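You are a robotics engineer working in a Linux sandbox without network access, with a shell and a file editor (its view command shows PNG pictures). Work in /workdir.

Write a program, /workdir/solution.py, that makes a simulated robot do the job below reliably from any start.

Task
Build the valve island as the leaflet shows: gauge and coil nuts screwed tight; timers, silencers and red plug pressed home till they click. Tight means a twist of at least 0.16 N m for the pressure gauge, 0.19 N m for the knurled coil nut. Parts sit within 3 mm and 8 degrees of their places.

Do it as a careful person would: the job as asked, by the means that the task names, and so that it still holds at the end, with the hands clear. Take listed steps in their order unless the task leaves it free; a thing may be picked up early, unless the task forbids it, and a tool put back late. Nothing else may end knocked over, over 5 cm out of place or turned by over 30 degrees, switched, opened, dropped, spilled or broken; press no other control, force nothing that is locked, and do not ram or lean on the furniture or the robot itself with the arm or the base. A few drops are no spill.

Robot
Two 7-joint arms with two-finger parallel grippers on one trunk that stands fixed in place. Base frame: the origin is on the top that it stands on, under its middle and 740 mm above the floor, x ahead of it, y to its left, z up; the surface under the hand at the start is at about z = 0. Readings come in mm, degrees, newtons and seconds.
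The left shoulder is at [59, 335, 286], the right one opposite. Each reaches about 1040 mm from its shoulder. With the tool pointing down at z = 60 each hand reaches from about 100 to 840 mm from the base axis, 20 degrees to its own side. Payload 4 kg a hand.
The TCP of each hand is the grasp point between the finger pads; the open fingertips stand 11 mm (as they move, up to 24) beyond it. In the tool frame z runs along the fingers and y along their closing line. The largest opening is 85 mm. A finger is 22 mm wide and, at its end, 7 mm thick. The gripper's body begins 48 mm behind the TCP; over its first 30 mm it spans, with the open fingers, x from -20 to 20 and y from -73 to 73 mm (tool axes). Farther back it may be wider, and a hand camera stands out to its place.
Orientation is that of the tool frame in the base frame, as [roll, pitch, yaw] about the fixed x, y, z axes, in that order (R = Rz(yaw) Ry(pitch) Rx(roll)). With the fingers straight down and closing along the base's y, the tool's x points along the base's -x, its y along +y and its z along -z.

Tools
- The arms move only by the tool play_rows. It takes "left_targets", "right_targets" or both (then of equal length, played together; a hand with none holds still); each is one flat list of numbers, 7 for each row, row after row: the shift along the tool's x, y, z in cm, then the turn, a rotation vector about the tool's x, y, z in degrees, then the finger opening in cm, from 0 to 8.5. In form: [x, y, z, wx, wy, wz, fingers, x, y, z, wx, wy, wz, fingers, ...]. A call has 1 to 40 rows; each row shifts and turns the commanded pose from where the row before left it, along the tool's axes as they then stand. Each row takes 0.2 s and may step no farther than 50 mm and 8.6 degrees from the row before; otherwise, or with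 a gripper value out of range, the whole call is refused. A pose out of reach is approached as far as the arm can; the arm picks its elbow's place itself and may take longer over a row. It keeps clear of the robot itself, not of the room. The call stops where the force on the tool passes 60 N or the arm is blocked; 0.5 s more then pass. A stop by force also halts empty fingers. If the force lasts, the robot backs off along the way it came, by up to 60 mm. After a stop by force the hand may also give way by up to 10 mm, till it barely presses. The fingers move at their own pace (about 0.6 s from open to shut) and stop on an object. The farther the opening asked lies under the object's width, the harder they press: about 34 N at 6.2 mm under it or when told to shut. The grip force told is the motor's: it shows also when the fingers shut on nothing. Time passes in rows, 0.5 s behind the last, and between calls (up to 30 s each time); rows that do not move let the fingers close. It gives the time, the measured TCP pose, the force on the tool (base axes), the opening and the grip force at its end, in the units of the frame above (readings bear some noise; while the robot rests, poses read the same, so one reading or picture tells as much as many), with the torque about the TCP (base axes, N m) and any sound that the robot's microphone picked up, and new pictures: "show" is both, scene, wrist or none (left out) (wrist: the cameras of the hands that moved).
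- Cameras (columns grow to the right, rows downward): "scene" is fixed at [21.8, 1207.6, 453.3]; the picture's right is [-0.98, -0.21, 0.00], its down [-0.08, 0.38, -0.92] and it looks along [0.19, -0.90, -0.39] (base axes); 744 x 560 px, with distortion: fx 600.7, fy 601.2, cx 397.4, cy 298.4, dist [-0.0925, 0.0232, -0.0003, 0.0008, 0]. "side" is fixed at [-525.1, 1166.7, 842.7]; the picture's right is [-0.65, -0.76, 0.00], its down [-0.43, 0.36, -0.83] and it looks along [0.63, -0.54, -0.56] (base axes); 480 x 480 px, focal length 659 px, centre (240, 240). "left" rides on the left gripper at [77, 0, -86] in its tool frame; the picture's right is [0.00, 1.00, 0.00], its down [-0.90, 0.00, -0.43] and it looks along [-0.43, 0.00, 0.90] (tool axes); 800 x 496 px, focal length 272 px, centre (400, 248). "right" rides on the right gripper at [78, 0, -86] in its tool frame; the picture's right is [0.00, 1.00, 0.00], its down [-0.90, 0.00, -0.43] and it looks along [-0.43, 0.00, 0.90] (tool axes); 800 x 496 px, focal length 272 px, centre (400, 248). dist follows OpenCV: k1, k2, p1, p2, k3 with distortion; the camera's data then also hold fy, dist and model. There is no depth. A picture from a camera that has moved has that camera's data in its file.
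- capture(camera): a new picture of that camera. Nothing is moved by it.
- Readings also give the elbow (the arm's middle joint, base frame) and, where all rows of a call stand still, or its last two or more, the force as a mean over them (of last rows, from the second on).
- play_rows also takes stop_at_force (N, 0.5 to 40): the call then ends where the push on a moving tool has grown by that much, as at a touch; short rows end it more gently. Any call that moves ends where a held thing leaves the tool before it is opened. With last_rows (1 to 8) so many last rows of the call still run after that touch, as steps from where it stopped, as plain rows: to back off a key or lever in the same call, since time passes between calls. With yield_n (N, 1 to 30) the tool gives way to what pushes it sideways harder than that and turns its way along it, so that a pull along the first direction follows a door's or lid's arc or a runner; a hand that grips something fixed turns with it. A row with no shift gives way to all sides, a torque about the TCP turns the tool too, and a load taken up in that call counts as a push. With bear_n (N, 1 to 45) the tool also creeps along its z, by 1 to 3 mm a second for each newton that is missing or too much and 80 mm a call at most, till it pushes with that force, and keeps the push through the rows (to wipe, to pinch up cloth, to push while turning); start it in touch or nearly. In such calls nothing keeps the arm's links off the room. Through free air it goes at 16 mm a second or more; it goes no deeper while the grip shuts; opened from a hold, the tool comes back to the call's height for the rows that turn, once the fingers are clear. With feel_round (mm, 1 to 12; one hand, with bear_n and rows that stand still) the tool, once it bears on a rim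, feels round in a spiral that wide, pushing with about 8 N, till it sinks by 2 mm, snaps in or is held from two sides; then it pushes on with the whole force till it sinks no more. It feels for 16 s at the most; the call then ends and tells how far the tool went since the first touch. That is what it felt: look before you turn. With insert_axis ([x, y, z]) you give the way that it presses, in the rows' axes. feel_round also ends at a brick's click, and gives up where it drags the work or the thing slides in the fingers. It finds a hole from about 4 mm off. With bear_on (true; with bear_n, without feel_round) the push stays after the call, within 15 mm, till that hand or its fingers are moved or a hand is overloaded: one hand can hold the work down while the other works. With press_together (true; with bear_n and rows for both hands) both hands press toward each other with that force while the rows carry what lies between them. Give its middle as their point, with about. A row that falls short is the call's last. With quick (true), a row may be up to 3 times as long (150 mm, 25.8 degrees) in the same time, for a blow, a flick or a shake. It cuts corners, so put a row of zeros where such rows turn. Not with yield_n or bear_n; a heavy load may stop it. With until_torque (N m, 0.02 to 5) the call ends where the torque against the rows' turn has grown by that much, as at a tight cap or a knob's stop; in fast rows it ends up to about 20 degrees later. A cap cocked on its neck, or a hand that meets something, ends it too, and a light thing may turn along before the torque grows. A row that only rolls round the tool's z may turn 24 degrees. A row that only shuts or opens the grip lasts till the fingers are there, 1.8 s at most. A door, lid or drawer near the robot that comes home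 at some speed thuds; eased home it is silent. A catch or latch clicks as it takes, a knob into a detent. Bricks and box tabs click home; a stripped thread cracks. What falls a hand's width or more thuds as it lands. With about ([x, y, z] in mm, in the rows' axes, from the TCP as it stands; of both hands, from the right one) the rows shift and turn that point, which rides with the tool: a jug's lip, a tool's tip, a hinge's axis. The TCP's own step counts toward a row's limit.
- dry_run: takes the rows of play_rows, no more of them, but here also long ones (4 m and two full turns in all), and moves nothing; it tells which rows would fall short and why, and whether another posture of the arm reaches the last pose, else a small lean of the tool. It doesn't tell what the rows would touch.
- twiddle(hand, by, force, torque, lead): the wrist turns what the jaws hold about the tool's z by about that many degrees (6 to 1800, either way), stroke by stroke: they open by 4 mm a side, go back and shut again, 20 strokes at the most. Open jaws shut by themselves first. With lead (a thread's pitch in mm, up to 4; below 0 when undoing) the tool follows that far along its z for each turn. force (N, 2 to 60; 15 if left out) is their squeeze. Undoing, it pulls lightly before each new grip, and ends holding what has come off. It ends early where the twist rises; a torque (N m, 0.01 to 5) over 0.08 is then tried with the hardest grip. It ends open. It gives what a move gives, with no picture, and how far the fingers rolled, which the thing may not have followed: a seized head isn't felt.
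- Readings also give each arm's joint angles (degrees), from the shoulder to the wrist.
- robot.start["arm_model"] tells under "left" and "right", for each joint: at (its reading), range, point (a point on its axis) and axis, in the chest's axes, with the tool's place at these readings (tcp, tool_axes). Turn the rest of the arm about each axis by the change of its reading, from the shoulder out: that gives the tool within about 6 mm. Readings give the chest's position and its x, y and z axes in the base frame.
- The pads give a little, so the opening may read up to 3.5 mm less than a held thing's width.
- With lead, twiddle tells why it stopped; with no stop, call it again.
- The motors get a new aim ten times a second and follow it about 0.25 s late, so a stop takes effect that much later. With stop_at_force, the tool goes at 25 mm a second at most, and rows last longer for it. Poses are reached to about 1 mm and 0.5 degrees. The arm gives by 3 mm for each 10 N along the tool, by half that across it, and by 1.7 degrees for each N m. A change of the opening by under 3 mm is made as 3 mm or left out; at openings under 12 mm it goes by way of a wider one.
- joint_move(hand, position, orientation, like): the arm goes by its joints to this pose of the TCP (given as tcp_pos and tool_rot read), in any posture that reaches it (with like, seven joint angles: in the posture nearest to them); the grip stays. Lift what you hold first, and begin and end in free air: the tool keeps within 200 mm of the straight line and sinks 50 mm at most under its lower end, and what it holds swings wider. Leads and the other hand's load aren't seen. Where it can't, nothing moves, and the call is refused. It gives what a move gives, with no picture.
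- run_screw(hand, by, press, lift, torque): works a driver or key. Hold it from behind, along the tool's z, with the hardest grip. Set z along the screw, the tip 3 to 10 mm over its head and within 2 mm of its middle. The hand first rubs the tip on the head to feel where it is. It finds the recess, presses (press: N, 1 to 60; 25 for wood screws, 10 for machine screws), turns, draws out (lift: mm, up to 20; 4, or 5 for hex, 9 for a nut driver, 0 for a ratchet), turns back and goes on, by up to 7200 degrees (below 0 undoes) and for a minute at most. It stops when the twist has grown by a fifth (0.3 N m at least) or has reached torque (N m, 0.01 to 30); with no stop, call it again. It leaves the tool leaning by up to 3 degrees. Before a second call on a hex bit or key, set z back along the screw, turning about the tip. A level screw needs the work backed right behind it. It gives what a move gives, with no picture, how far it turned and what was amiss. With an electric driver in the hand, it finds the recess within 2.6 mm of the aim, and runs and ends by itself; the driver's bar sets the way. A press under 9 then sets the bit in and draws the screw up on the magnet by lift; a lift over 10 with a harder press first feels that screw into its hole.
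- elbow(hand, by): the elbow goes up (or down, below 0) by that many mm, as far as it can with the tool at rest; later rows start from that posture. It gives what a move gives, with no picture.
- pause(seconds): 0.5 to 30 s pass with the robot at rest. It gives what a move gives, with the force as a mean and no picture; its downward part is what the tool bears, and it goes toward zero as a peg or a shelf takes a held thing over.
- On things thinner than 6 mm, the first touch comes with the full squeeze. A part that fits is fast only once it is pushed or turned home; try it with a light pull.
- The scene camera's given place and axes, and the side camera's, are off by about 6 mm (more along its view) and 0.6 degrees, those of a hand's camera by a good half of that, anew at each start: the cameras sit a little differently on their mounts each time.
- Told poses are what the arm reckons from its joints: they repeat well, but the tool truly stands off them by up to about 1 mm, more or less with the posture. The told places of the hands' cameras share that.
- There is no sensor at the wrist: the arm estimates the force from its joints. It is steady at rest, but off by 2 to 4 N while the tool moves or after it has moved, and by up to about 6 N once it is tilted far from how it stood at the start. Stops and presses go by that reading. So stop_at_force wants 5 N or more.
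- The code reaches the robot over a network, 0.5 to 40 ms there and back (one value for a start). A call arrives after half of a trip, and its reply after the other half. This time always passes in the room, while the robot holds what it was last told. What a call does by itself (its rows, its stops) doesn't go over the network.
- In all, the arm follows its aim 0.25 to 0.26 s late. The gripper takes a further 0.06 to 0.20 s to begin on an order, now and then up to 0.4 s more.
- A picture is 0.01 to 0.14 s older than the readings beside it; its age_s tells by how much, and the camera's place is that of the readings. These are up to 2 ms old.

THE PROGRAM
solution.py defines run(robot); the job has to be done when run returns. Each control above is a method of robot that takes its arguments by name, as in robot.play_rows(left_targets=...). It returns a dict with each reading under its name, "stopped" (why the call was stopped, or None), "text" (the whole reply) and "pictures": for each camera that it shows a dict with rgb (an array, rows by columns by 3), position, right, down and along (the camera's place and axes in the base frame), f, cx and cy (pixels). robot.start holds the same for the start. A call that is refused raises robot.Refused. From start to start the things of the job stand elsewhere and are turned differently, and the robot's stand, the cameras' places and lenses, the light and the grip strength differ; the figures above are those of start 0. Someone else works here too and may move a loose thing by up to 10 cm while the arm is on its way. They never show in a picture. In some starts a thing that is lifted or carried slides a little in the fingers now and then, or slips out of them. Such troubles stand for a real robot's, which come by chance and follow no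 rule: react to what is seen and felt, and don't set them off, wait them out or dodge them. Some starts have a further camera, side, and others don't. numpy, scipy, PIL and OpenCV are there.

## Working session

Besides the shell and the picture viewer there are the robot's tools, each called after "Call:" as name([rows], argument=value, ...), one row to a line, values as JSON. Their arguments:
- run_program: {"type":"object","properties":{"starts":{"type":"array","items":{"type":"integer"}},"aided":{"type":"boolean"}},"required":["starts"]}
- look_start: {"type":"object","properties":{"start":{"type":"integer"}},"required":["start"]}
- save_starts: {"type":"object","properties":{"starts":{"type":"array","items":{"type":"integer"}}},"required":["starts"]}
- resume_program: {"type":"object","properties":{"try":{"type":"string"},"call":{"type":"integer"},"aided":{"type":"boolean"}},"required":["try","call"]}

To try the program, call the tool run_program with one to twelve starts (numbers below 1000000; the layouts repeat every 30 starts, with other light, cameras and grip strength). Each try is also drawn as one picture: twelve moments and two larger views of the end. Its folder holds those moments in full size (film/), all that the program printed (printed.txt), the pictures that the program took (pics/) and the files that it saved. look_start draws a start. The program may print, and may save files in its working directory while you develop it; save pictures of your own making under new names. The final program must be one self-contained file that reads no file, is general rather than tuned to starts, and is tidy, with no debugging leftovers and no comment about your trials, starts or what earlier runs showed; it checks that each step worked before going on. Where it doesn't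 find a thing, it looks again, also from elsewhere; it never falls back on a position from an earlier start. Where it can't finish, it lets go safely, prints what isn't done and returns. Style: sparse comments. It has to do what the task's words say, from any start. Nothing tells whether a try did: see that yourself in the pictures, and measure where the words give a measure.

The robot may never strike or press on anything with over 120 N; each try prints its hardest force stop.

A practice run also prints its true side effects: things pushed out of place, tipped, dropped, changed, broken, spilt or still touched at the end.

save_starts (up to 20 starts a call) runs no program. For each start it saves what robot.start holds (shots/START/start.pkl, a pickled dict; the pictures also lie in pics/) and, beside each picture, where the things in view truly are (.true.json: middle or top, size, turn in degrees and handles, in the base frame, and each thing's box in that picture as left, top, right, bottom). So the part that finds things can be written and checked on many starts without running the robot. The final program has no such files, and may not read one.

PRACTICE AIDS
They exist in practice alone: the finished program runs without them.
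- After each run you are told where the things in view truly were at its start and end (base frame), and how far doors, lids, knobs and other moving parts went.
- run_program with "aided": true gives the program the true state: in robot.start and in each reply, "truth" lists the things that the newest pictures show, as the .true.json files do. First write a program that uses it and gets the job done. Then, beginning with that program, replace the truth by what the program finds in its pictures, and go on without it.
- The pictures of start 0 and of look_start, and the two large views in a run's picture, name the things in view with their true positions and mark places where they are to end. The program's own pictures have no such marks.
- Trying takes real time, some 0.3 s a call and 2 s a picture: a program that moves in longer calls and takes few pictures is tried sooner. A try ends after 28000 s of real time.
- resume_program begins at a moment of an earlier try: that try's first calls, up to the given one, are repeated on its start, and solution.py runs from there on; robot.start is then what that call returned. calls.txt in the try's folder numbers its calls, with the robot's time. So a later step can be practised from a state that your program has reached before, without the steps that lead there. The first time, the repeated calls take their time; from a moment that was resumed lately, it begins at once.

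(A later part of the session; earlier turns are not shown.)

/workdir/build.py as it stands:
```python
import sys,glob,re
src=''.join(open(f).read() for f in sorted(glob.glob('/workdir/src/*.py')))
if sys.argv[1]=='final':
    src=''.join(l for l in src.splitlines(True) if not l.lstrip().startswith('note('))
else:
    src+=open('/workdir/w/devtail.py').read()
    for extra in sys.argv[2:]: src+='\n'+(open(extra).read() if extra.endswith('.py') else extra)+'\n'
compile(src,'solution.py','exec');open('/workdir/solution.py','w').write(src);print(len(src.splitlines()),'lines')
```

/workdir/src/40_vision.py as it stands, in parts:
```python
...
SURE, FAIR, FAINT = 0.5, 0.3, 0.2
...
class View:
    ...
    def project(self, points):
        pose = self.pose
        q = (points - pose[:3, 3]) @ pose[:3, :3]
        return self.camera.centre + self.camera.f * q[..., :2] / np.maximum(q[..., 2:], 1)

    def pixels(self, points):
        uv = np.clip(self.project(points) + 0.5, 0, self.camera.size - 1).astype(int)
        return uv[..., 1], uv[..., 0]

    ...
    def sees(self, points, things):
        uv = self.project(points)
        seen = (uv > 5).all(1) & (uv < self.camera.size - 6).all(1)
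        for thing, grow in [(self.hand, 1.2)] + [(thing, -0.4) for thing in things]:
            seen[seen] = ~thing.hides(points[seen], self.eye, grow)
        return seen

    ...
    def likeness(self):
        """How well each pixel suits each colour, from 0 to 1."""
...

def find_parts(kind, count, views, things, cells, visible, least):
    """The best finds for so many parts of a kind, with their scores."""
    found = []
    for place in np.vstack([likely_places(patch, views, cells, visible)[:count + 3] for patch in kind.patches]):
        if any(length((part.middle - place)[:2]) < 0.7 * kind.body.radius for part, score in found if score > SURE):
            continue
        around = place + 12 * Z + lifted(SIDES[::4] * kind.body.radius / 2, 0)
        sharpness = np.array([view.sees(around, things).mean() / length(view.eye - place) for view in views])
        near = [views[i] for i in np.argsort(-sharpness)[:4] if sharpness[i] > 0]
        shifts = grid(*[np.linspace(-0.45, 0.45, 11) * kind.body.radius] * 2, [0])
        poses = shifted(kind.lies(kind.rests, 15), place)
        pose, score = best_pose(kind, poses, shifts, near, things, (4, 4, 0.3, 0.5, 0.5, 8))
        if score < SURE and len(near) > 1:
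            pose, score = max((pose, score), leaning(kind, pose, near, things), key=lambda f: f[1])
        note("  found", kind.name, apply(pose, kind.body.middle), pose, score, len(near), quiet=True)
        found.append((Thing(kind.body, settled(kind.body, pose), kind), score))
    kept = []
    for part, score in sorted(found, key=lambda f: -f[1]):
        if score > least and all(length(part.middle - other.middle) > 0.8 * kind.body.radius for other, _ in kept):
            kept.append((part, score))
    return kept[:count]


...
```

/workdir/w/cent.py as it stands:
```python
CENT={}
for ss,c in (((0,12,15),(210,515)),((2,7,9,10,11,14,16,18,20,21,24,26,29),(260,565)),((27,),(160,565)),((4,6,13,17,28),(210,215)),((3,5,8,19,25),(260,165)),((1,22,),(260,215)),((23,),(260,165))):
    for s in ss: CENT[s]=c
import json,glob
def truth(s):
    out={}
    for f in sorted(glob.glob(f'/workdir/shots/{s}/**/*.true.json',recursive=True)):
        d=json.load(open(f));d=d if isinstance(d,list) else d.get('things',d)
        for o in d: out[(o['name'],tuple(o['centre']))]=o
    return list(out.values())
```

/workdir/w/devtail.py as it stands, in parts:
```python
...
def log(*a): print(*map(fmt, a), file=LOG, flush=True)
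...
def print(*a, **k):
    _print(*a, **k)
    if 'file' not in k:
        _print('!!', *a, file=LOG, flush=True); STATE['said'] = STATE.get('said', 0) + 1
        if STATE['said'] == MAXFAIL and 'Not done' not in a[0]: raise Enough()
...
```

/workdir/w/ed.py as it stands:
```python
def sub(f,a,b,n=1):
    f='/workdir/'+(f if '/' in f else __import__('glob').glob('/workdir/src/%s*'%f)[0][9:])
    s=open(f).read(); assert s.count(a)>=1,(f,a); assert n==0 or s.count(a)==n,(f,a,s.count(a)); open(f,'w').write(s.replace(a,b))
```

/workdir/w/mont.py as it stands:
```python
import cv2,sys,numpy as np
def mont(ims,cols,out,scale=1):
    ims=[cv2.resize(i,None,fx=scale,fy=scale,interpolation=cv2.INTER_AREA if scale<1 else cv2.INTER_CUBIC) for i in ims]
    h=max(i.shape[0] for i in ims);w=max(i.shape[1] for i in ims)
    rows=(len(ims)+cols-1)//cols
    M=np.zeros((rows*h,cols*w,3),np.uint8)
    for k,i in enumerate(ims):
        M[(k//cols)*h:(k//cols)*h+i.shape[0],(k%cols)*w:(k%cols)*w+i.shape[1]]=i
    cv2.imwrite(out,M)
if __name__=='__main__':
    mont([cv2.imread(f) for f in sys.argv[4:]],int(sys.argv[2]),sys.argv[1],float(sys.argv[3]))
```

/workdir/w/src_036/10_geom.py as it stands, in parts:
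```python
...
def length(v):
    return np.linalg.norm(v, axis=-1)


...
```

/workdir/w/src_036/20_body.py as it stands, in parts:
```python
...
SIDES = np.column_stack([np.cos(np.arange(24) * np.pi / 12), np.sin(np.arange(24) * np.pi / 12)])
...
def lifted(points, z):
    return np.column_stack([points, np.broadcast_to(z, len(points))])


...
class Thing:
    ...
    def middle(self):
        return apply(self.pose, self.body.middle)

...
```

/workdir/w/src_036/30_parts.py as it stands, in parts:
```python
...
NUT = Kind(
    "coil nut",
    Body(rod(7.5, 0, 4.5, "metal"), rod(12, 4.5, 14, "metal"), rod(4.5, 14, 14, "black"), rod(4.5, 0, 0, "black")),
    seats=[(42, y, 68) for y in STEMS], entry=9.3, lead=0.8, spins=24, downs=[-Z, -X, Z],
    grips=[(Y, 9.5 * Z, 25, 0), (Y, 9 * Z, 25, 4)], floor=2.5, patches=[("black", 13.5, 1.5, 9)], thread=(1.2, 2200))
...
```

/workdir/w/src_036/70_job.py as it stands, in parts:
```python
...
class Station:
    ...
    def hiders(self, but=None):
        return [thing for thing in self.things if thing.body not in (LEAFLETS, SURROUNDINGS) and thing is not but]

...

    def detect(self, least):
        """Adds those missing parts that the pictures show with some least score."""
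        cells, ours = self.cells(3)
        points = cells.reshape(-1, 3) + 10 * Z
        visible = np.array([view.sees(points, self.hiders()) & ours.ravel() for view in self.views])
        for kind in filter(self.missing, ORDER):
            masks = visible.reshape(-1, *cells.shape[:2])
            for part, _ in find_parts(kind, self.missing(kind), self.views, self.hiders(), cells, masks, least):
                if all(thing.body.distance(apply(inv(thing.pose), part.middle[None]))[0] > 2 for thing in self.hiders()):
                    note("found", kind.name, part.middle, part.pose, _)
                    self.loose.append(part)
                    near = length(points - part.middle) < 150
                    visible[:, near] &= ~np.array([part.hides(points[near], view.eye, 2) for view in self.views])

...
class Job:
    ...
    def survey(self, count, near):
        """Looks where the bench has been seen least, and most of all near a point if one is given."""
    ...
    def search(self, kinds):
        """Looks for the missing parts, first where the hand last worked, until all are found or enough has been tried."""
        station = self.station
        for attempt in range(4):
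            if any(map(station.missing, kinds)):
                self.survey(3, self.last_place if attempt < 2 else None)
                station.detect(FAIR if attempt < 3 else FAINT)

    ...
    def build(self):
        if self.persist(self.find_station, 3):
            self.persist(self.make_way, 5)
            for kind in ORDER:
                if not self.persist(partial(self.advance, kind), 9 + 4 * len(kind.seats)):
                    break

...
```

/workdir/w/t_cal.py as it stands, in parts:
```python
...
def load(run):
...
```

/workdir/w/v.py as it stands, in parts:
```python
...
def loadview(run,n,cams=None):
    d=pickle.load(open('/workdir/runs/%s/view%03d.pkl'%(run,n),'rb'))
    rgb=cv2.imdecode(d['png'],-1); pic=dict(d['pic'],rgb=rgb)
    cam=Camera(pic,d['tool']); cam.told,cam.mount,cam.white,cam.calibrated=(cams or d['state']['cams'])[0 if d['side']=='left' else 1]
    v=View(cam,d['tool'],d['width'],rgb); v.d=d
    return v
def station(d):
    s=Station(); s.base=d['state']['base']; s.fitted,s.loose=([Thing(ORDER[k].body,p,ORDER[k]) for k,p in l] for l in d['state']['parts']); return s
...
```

```bash
cd /workdir && python - <<'E'
import re,pickle
L=open('runs/037_start68/log.txt').read().split('\n')
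last=None
for i,l in enumerate(L):
    if l.startswith('view'): last=int(l.split()[1])
    if l.startswith('!!') or l.startswith('found coil nut') :
        t=pickle.load(open('runs/037_start68/view%03d.pkl'%last,'rb'))['truth'] or []
        print(i,last,l[:110], [ (o['centre'],o.get('tilt')) for o in t if 'coil nut' in o['name']] if 'nut' in l and l.startswith('!!') else '')
E
```

```text
152 10 found coil nut [371.61,-29.97,7.08] <[371.6, -29.9, 0.1] z[0.0, -0.01, 1.0] x[1.0, -0.0, -0.0]> 0.60 
153 10 found coil nut [401.35,153.56,7.02] <[401.3, 153.6, 0.0] z[0.0, 0.0, 1.0] x[1.0, -0.0, -0.0]> 0.54 
154 10 found coil nut [130.32,185.64,7.05] <[130.4, 185.7, 0.0] z[-0.01, -0.0, 1.0] x[1.0, 0.0, 0.01]> 0.53 
386 16 !! Trying again: the coil slipped out of the fingers. 
833 32 !! Trying again: the coil nut isn't between the fingers. [([302.0, 165.0, 75.0], 0), ([372.0, -30.0, 7.0], 0), ([302.0, 221.0, 75.0], 0)]
867 35 found coil nut [366.85,43.39,7.03] <[366.9, 43.4, 0.0] z[-0.0, 0.0, 1.0] x[1.0, -0.0, 0.0]> 0.45 
901 37 !! Trying again: the coil nut slipped out of the fingers. [([302.0, 165.0, 75.0], 0), ([302.0, 108.0, 96.0], 1), ([302.0, 221.0, 75.0], 0)]
1054 51 !! Trying again: no coil nut is to be seen. [([302.0, 165.0, 75.0], 0), ([504.0, -154.0, 13.0], 90), ([302.0, 221.0, 75.0], 0)]
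1185 63 found coil nut [507.24,-151.52,12.0] <[503.5, -145.6, 12.0] z[0.53, -0.85, 0.0] x[-0.0, 0.0, 1.0]> 0.28 
1221 65 !! Trying again: the coil nut slipped out of the fingers. [([302.0, 165.0, 75.0], 0), ([388.0, -29.0, 58.0], 84), ([302.0, 221.0, 75.0], 0)]
1368 78 !! Trying again: no coil nut is to be seen. [([302.0, 165.0, 75.0], 0), ([366.0, 43.0, 7.0], 180), ([302.0, 221.0, 75.0], 0)]
1405 81 found coil nut [365.78,43.18,7.02] <[365.8, 43.2, 14.0] z[-0.0, 0.0, -1.0] x[-1.0, -0.0, 0.0]> 0.46 
1752 95 !! Trying again: the timer slipped out of the fingers. 
1811 99 !! Trying again: the timer slipped out of the fingers. 
```

```bash
cd /workdir && sed -n 1221,1405p runs/037_start68/log.txt | grep "^view\|found\|places\|check" | cut -c1-125 | awk '/^view/{printf "v%s%s%s%s ", $2,$3,$4,$5; next} {print}' | head -60; grep -v "judged\|places\|^     found" runs/037_start64/log.txt | grep -A14 "^   . 416 " | cut -c1-260
```

```text
== checkpoint 331 fitted 6 cpu 123
v66<[351.5,-105.1,123.6] v67<[380.5,-30.2,142.0]      places ('black', 13.5, 1.5, 9) [0.67,0.63,0.62,0.61,0.6,0.59,0.56,0.54]
     found coil nut [376.17,-125.4,12.13] <[383.2, -125.2, 12.1] z[-1.0, -0.03, -0.0] x[-0.0, -0.0, 1.0]> 0.11 1
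     found coil nut [391.46,-121.78,20.52] <[390.8, -128.2, 23.2] z[0.1, 0.92, -0.39] x[0.06, 0.38, 0.92]> 0.19 2
     found coil nut [656.29,387.68,11.97] <[650.7, 392.0, 12.0] z[0.79, -0.61, -0.0] x[0.0, -0.0, 1.0]> 0.27 1
     found coil nut [667.08,395.68,12.0] <[660.8, 398.7, 12.0] z[0.9, -0.44, 0.0] x[-0.0, 0.0, 1.0]> 0.24 1
v68<[442.9,-16.2,143.9] v69<[112.2,-11.5,122.7] v70<[263.0,193.8,145.3]      places ('black', 13.5, 1.5, 9) [0.77,0.77,0.77,0.65,0.62,0.61,0.61,0.61]
     found coil nut [223.06,339.66,32.92] <[227.1, 345.4, 32.9] z[-0.58, -0.82, 0.0] x[-0.0, 0.0, 1.0]> 0.11 1
     found coil nut [268.92,338.64,32.93] <[274.4, 343.0, 32.9] z[-0.78, -0.62, 0.0] x[0.0, 0.0, 1.0]> 0.13 1
     found coil nut [313.19,339.1,32.94] <[319.5, 342.2, 32.9] z[-0.9, -0.44, 0.0] x[0.0, 0.0, 1.0]> 0.10 1
     found coil nut [207.35,91.79,44.0] <[201.2, 88.4, 44.0] z[0.87, 0.49, 0.0] x[-0.0, -0.0, 1.0]> 0.18 1
v71<[96.5,138.4,144.4] v72<[274.9,291.3,123.3] v73<[437.0,301.8,123.0]      places ('black', 13.5, 1.5, 9) [0.62,0.61,0.59,0.58,0.56,0.51,0.5,0.49]
     found coil nut [400.87,333.91,10.83] <[407.2, 333.7, 7.8] z[-0.9, 0.04, 0.43] x[0.43, -0.04, 0.9]> 0.07 3
     found coil nut [314.18,195.01,39.21] <[314.2, 195.0, 46.2] z[0.0, -0.0, -1.0] x[-1.0, 0.0, -0.0]> 0.19 3
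     found coil nut [400.53,355.87,11.32] <[406.9, 356.2, 8.4] z[-0.9, -0.05, 0.42] x[0.42, 0.01, 0.91]> 0.08 3
     found coil nut [87.18,151.24,11.95] <[85.3, 144.5, 11.9] z[0.27, 0.96, 0.0] x[-0.0, -0.0, 1.0]> 0.11 2
v74<[244.1,309.3,123.5] v75<[70.0,168.3,144.0] v76<[158.4,-42.9,202.7]      places ('black', 13.5, 1.5, 9) [0.62,0.62,0.61,0.59,0.57,0.56,0.51,0.5]
     found coil nut [400.89,333.92,11.12] <[407.2, 333.7, 8.2] z[-0.91, 0.03, 0.42] x[0.42, -0.02, 0.91]> 0.06 4
     found coil nut [82.05,143.9,6.92] <[82.1, 143.9, 13.9] z[-0.0, -0.0, -1.0] x[-1.0, 0.0, 0.0]> 0.10 4
     found coil nut [314.18,195.01,39.21] <[314.2, 195.0, 46.2] z[0.0, -0.0, -1.0] x[-1.0, 0.0, -0.0]> 0.19 3
     found coil nut [406.9,356.78,3.71] <[409.8, 357.0, 10.1] z[-0.41, -0.03, -0.91] x[-0.91, -0.0, 0.41]> 0.06 4
v77<[158.4,-42.9,202.7] v78<[340.0,42.5,196.7] == checkpoint 358 fitted 6 cpu 142
v79<[288.4,-127.8,123.1] v80<[364.8,-15.4,144.7] v81<[99.1,-34.2,144.7]      places ('black', 13.5, 1.5, 9) [0.77,0.74,0.74,0.74,0.74,0.74,0.74,0.73]
     found coil nut [365.78,43.18,6.91] <[365.8, 43.2, 13.9] z[-0.0, 0.0, -1.0] x[-1.0, -0.0, 0.0]> 0.46 4
     found coil nut [507.94,167.52,6.16] <[508.1, 166.9, -0.8] z[-0.02, 0.1, 1.0] x[1.0, -0.01, 0.02]> 0.16 3
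     found coil nut [512.39,156.83,15.54] <[506.0, 155.9, 12.8] z[0.91, 0.13, 0.39] x[-0.38, -0.07, 0.92]> 0.18 3
     found coil nut [515.22,232.42,13.02] <[508.7, 232.2, 10.4] z[0.93, 0.04, 0.37] x[-0.37, -0.02, 0.93]> 0.18 3
   . 416 t980 r n1 [341.9,249.8,24.4] e [-0.9,-0.3,0.2] 0.3 F [-1.6,1.8,1.2] Tz 0.20 w 14.10 q [19,75,-39,82,-43,35,127]
put True <[167.2, 245.0, 21.1] z[-0.0, -0.0, 1.0] x[1.0, -0.0, 0.0]> cost 67.52 <[151.7, 236.0, 62.6] z[0.43, 0.25, -0.87] x[-0.75, -0.43, -0.5]> [95.0,46.0,97.0,-52.0,35.0,-72.0]
   . 417 t989 r n27 [153.4,232.8,240.6] e [1.7,-3.2,154.0] 1.9 F [-1.8,-0.3,1.0] Tz -0.27 w 13.70 q [89,30,-8,86,37,58,95]
   . 418 t989 r n23 [153.8,233.7,241.9] e [-188.1,-16.1,217.5] 118.4 F [-0.7,1.4,0.8] Tz -0.34 w 13.70 q [89,30,-8,86,37,57,95]
trouble 
!! Trying again: the right hand didn't get to its place.
put False <[327.3, 288.6, 6.4] z[0.5, -0.87, 0.0] x[-0.0, 0.0, 1.0]> cost 95.94 <[348.1, 252.6, 24.2] z[-0.43, 0.75, -0.5] x[-0.25, 0.43, 0.87]> [40.0,67.0,82.0,81.0,60.0,-144.0]
   . 419 t997 r n21 [348.1,251.5,69.7] e [0.0,-1.1,0.5] 0.4 F [-1.3,0.8,0.6] Tz 0.06 w 13.70 q [19,69,-39,83,-43,36,123]
view 54 <[348.1, 251.5, 69.7] z[-0.43, 0.75, -0.51] x[-0.25, 0.44, 0.86]> [-0.06,-0.05,-0.12] [-0.14,-0.64,-1.16]
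   truth in hand [-1.35,1.32,0.34] -153.00 88
in hand [-0.06,-0.01,3.57] [0.04,-0.06,-0.02] [8.23,8.04,2.98,2.99,8.7,8.16] SLID
   . 421 t998 r n1 [347.5,251.3,69.4] e [-0.6,-1.3,0.2] 0.6 F [-0.1,1.5,0.8] Tz 0.29 w 13.70 q [19,69,-38,83,-43,36,123]
   . 422 t999 r n1 [349.7,249.7,51.4] e [0.2,-0.4,-0.1] 0.6 F [-1.3,0.8,1.3] Tz 0.19 w 13.70 q [19,72,-38,82,-43,36,124]
   . 423 t1001 r n4 [349.6,250.2,32.2] e [0.1,0.1,-0.3] 0.6 F [-0.4,1.5,1.9] Tz 0.43 w 13.70 q [19,74,-38,82,-44,35,126]
   . 424 t1002 r n5 [350.1,250.3,25.1] e [0.6,0.2,0.1] 0.6 F [-0.9,1.4,1.9] Tz 0.19 w 13.70 q [19,74,-38,81,-43,35,127]
```

```bash
cd /workdir && python - <<'E'
exec(open('w/ed.py').read())
sub('40','''def find_parts(kind, count, views, things, cells, visible, least):
    """The best finds for so many parts of a kind, with their scores."""''','''def find_parts(kind, count, views, things, cells, visible, least, spare):
    """The best finds for so many parts of a kind, with their scores; some spare places are tried too."""''')
sub('40','[:count + 3] for patch','[:count + spare] for patch')
sub('70','def detect(self, least):','def detect(self, least, spare):')
sub('70','cells, masks, least):','cells, masks, least, spare):')
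sub('70','''        for attempt in range(4):
            if any(map(station.missing, kinds)):
                self.survey(3, self.last_place if attempt < 2 else None)
                station.detect(FAIR if attempt < 3 else FAINT)''','''        for near, least, spare in ((self.last_place, FAIR, 3), (self.last_place, FAIR, 9), (None, FAIR, 14), (None, FAINT, 9)):
            if any(map(station.missing, kinds)):
                self.survey(3, near)
                station.detect(least, spare)''')
sub('70','9 + 4 * len(kind.seats)','12 + 4 * len(kind.seats)')
E
cat w/v.py; cat w/load.py | head -20
```

```text
exec(open('/workdir/w/load.py').read())
def loadview(run,n,cams=None):
    d=pickle.load(open('/workdir/runs/%s/view%03d.pkl'%(run,n),'rb'))
    rgb=cv2.imdecode(d['png'],-1); pic=dict(d['pic'],rgb=rgb)
    cam=Camera(pic,d['tool']); cam.told,cam.mount,cam.white,cam.calibrated=(cams or d['state']['cams'])[0 if d['side']=='left' else 1]
    v=View(cam,d['tool'],d['width'],rgb); v.d=d
    return v
def station(d):
    s=Station(); s.base=d['state']['base']; s.fitted,s.loose=([Thing(ORDER[k].body,p,ORDER[k]) for k,p in l] for l in d['state']['parts']); return s
def held(v):
    k,g=v.d['held']; return Thing(ORDER[k].body,v.tool@inv(g),ORDER[k])
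import sys,glob,pickle,time
sys.path.insert(0,'/workdir/w')
from mont import mont
VERBOSE=0
def fmt(a):
    import numpy as np
    if isinstance(a,np.ndarray) and a.shape==(4,4): return '<%s z%s x%s>'%(a[:3,3].round(1).tolist(),a[:3,2].round(2).tolist(),a[:3,0].round(2).tolist())
    if isinstance(a,np.ndarray): return str(a.astype(float).round(2).tolist())
    if isinstance(a,float): return '%.2f'%a
    return str(a)
def note(*a,quiet=False):
    if VERBOSE>quiet: print(*map(fmt,a))
for f in sorted(glob.glob('/workdir/src/*.py')): exec(compile(open(f).read(),f,'exec'))
exec(open('/workdir/w/cent.py').read())
np.set_printoptions(suppress=True,precision=2,linewidth=160)
def draw(v,things,scale=1,gamma=.8,crop=None,col=(255,0,255)):
    im=cv2.resize((255*(v.image[...,::-1].clip(0,255)/255.)**gamma).astype(np.uint8),None,fx=scale,fy=scale,interpolation=cv2.INTER_CUBIC)
    for t in things:
        P=apply(t.pose,t.body.edges(apply(inv(t.pose),v.eye))[0]);P=P[v.sees(P,[o for o in things if o is not t])]
        for p in (v.project(P)+.5)*scale-.5: cv2.circle(im,tuple(int(a) for a in np.round(p)),1 if scale>3.5 else 0,col,-1)
```

```bash
cd /workdir && cat > w/t_deep.py <<'E'
exec(open('/workdir/w/v.py').read())
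for lo,hi,spare in ((66,67,3),(66,70,9),(66,73,14),(66,76,9)):
    vs=[loadview('037_start68',n) for n in range(lo,hi+1)]
    s=station(vs[-1].d); s.views=vs; t=time.time()
    s.detect(FAIR,spare)
    print(lo,hi,spare,[p.middle.round() for p in s.loose if p.kind is NUT],round(time.time()-t,1))
E
python w/t_deep.py; python build.py dev "MAXFAIL=14"; cp -r src w/src_038
```

```text
66 67 3 [] 2.3
66 70 9 [] 4.6
66 73 14 [] 8.9
66 76 9 [] 8.1
1749 lines
```

```bash
cd /workdir && cat > w/t_deep.py <<'E'
exec(open('/workdir/w/v.py').read())
P=np.array([366,43,7.]);ims=[]
for n in list(range(66,77))+[79,80,81]:
    v=loadview('037_start68',n); s=station(v.d)
    see=v.sees(P[None]+3*Z,s.hiders())[0]; uv=v.project(P[None])[0]
    layer=v.likeness[0]; ring=lifted(SIDES[::2],0)
    w,a=(layer[v.pixels(P*[1,1,0]+13.5*Z+r*ring)].astype(float).mean() for r in (1.5,9))
    print(n,see,uv.round(),round(length(v.eye-P)),round(w,2),round(a,2),[o['centre'] for o in v.d['truth'] if 'coil nut' in o['name'] and o['centre'][2]<60])
    if see:
        x,y=uv.astype(int); im=np.pad(v.image,((30,30),(30,30),(0,0)))[y:y+60,x:x+60]
        ims.append(cv2.resize(im[...,::-1].clip(0,255).astype(np.uint8),None,fx=3,fy=3,interpolation=cv2.INTER_CUBIC))
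cv2.imwrite('w/nut68.png',np.hstack(ims))
E
python w/t_deep.py
```

```text
66 True [417.  80.] 245 0.0 0.0 []
67 True [488. 198.] 238 0.0 0.0 []
68 True [530. 124.] 225 1.0 0.1 [[366.0, 43.0, 7.0]]
69 False [460. 548.] 372 1.0 1.0 [[366.0, 43.0, 7.0]]
70 True [253. 266.] 318 1.0 0.22 [[366.0, 43.0, 7.0]]
71 True [219. 315.] 405 0.96 0.24 [[366.0, 43.0, 7.0]]
72 False [500. 540.] 375 1.0 1.0 [[366.0, 43.0, 7.0]]
73 False [322. 551.] 379 1.0 1.0 [[366.0, 43.0, 7.0]]
74 False [533. 558.] 397 0.0 0.52 [[366.0, 43.0, 7.0]]
75 True [190. 320.] 433 0.99 0.2 [[366.0, 43.0, 7.0]]
76 False [472. 430.] 399 1.0 1.0 [[366.0, 43.0, 7.0]]
79 True [594. 134.] 277 0.84 0.46 [[366.0, 43.0, 7.0]]
80 True [473. 173.] 228 1.0 0.11 [[366.0, 43.0, 7.0]]
81 False [847.  48.] 333 0.0 0.0 [[366.0, 43.0, 7.0]]
```

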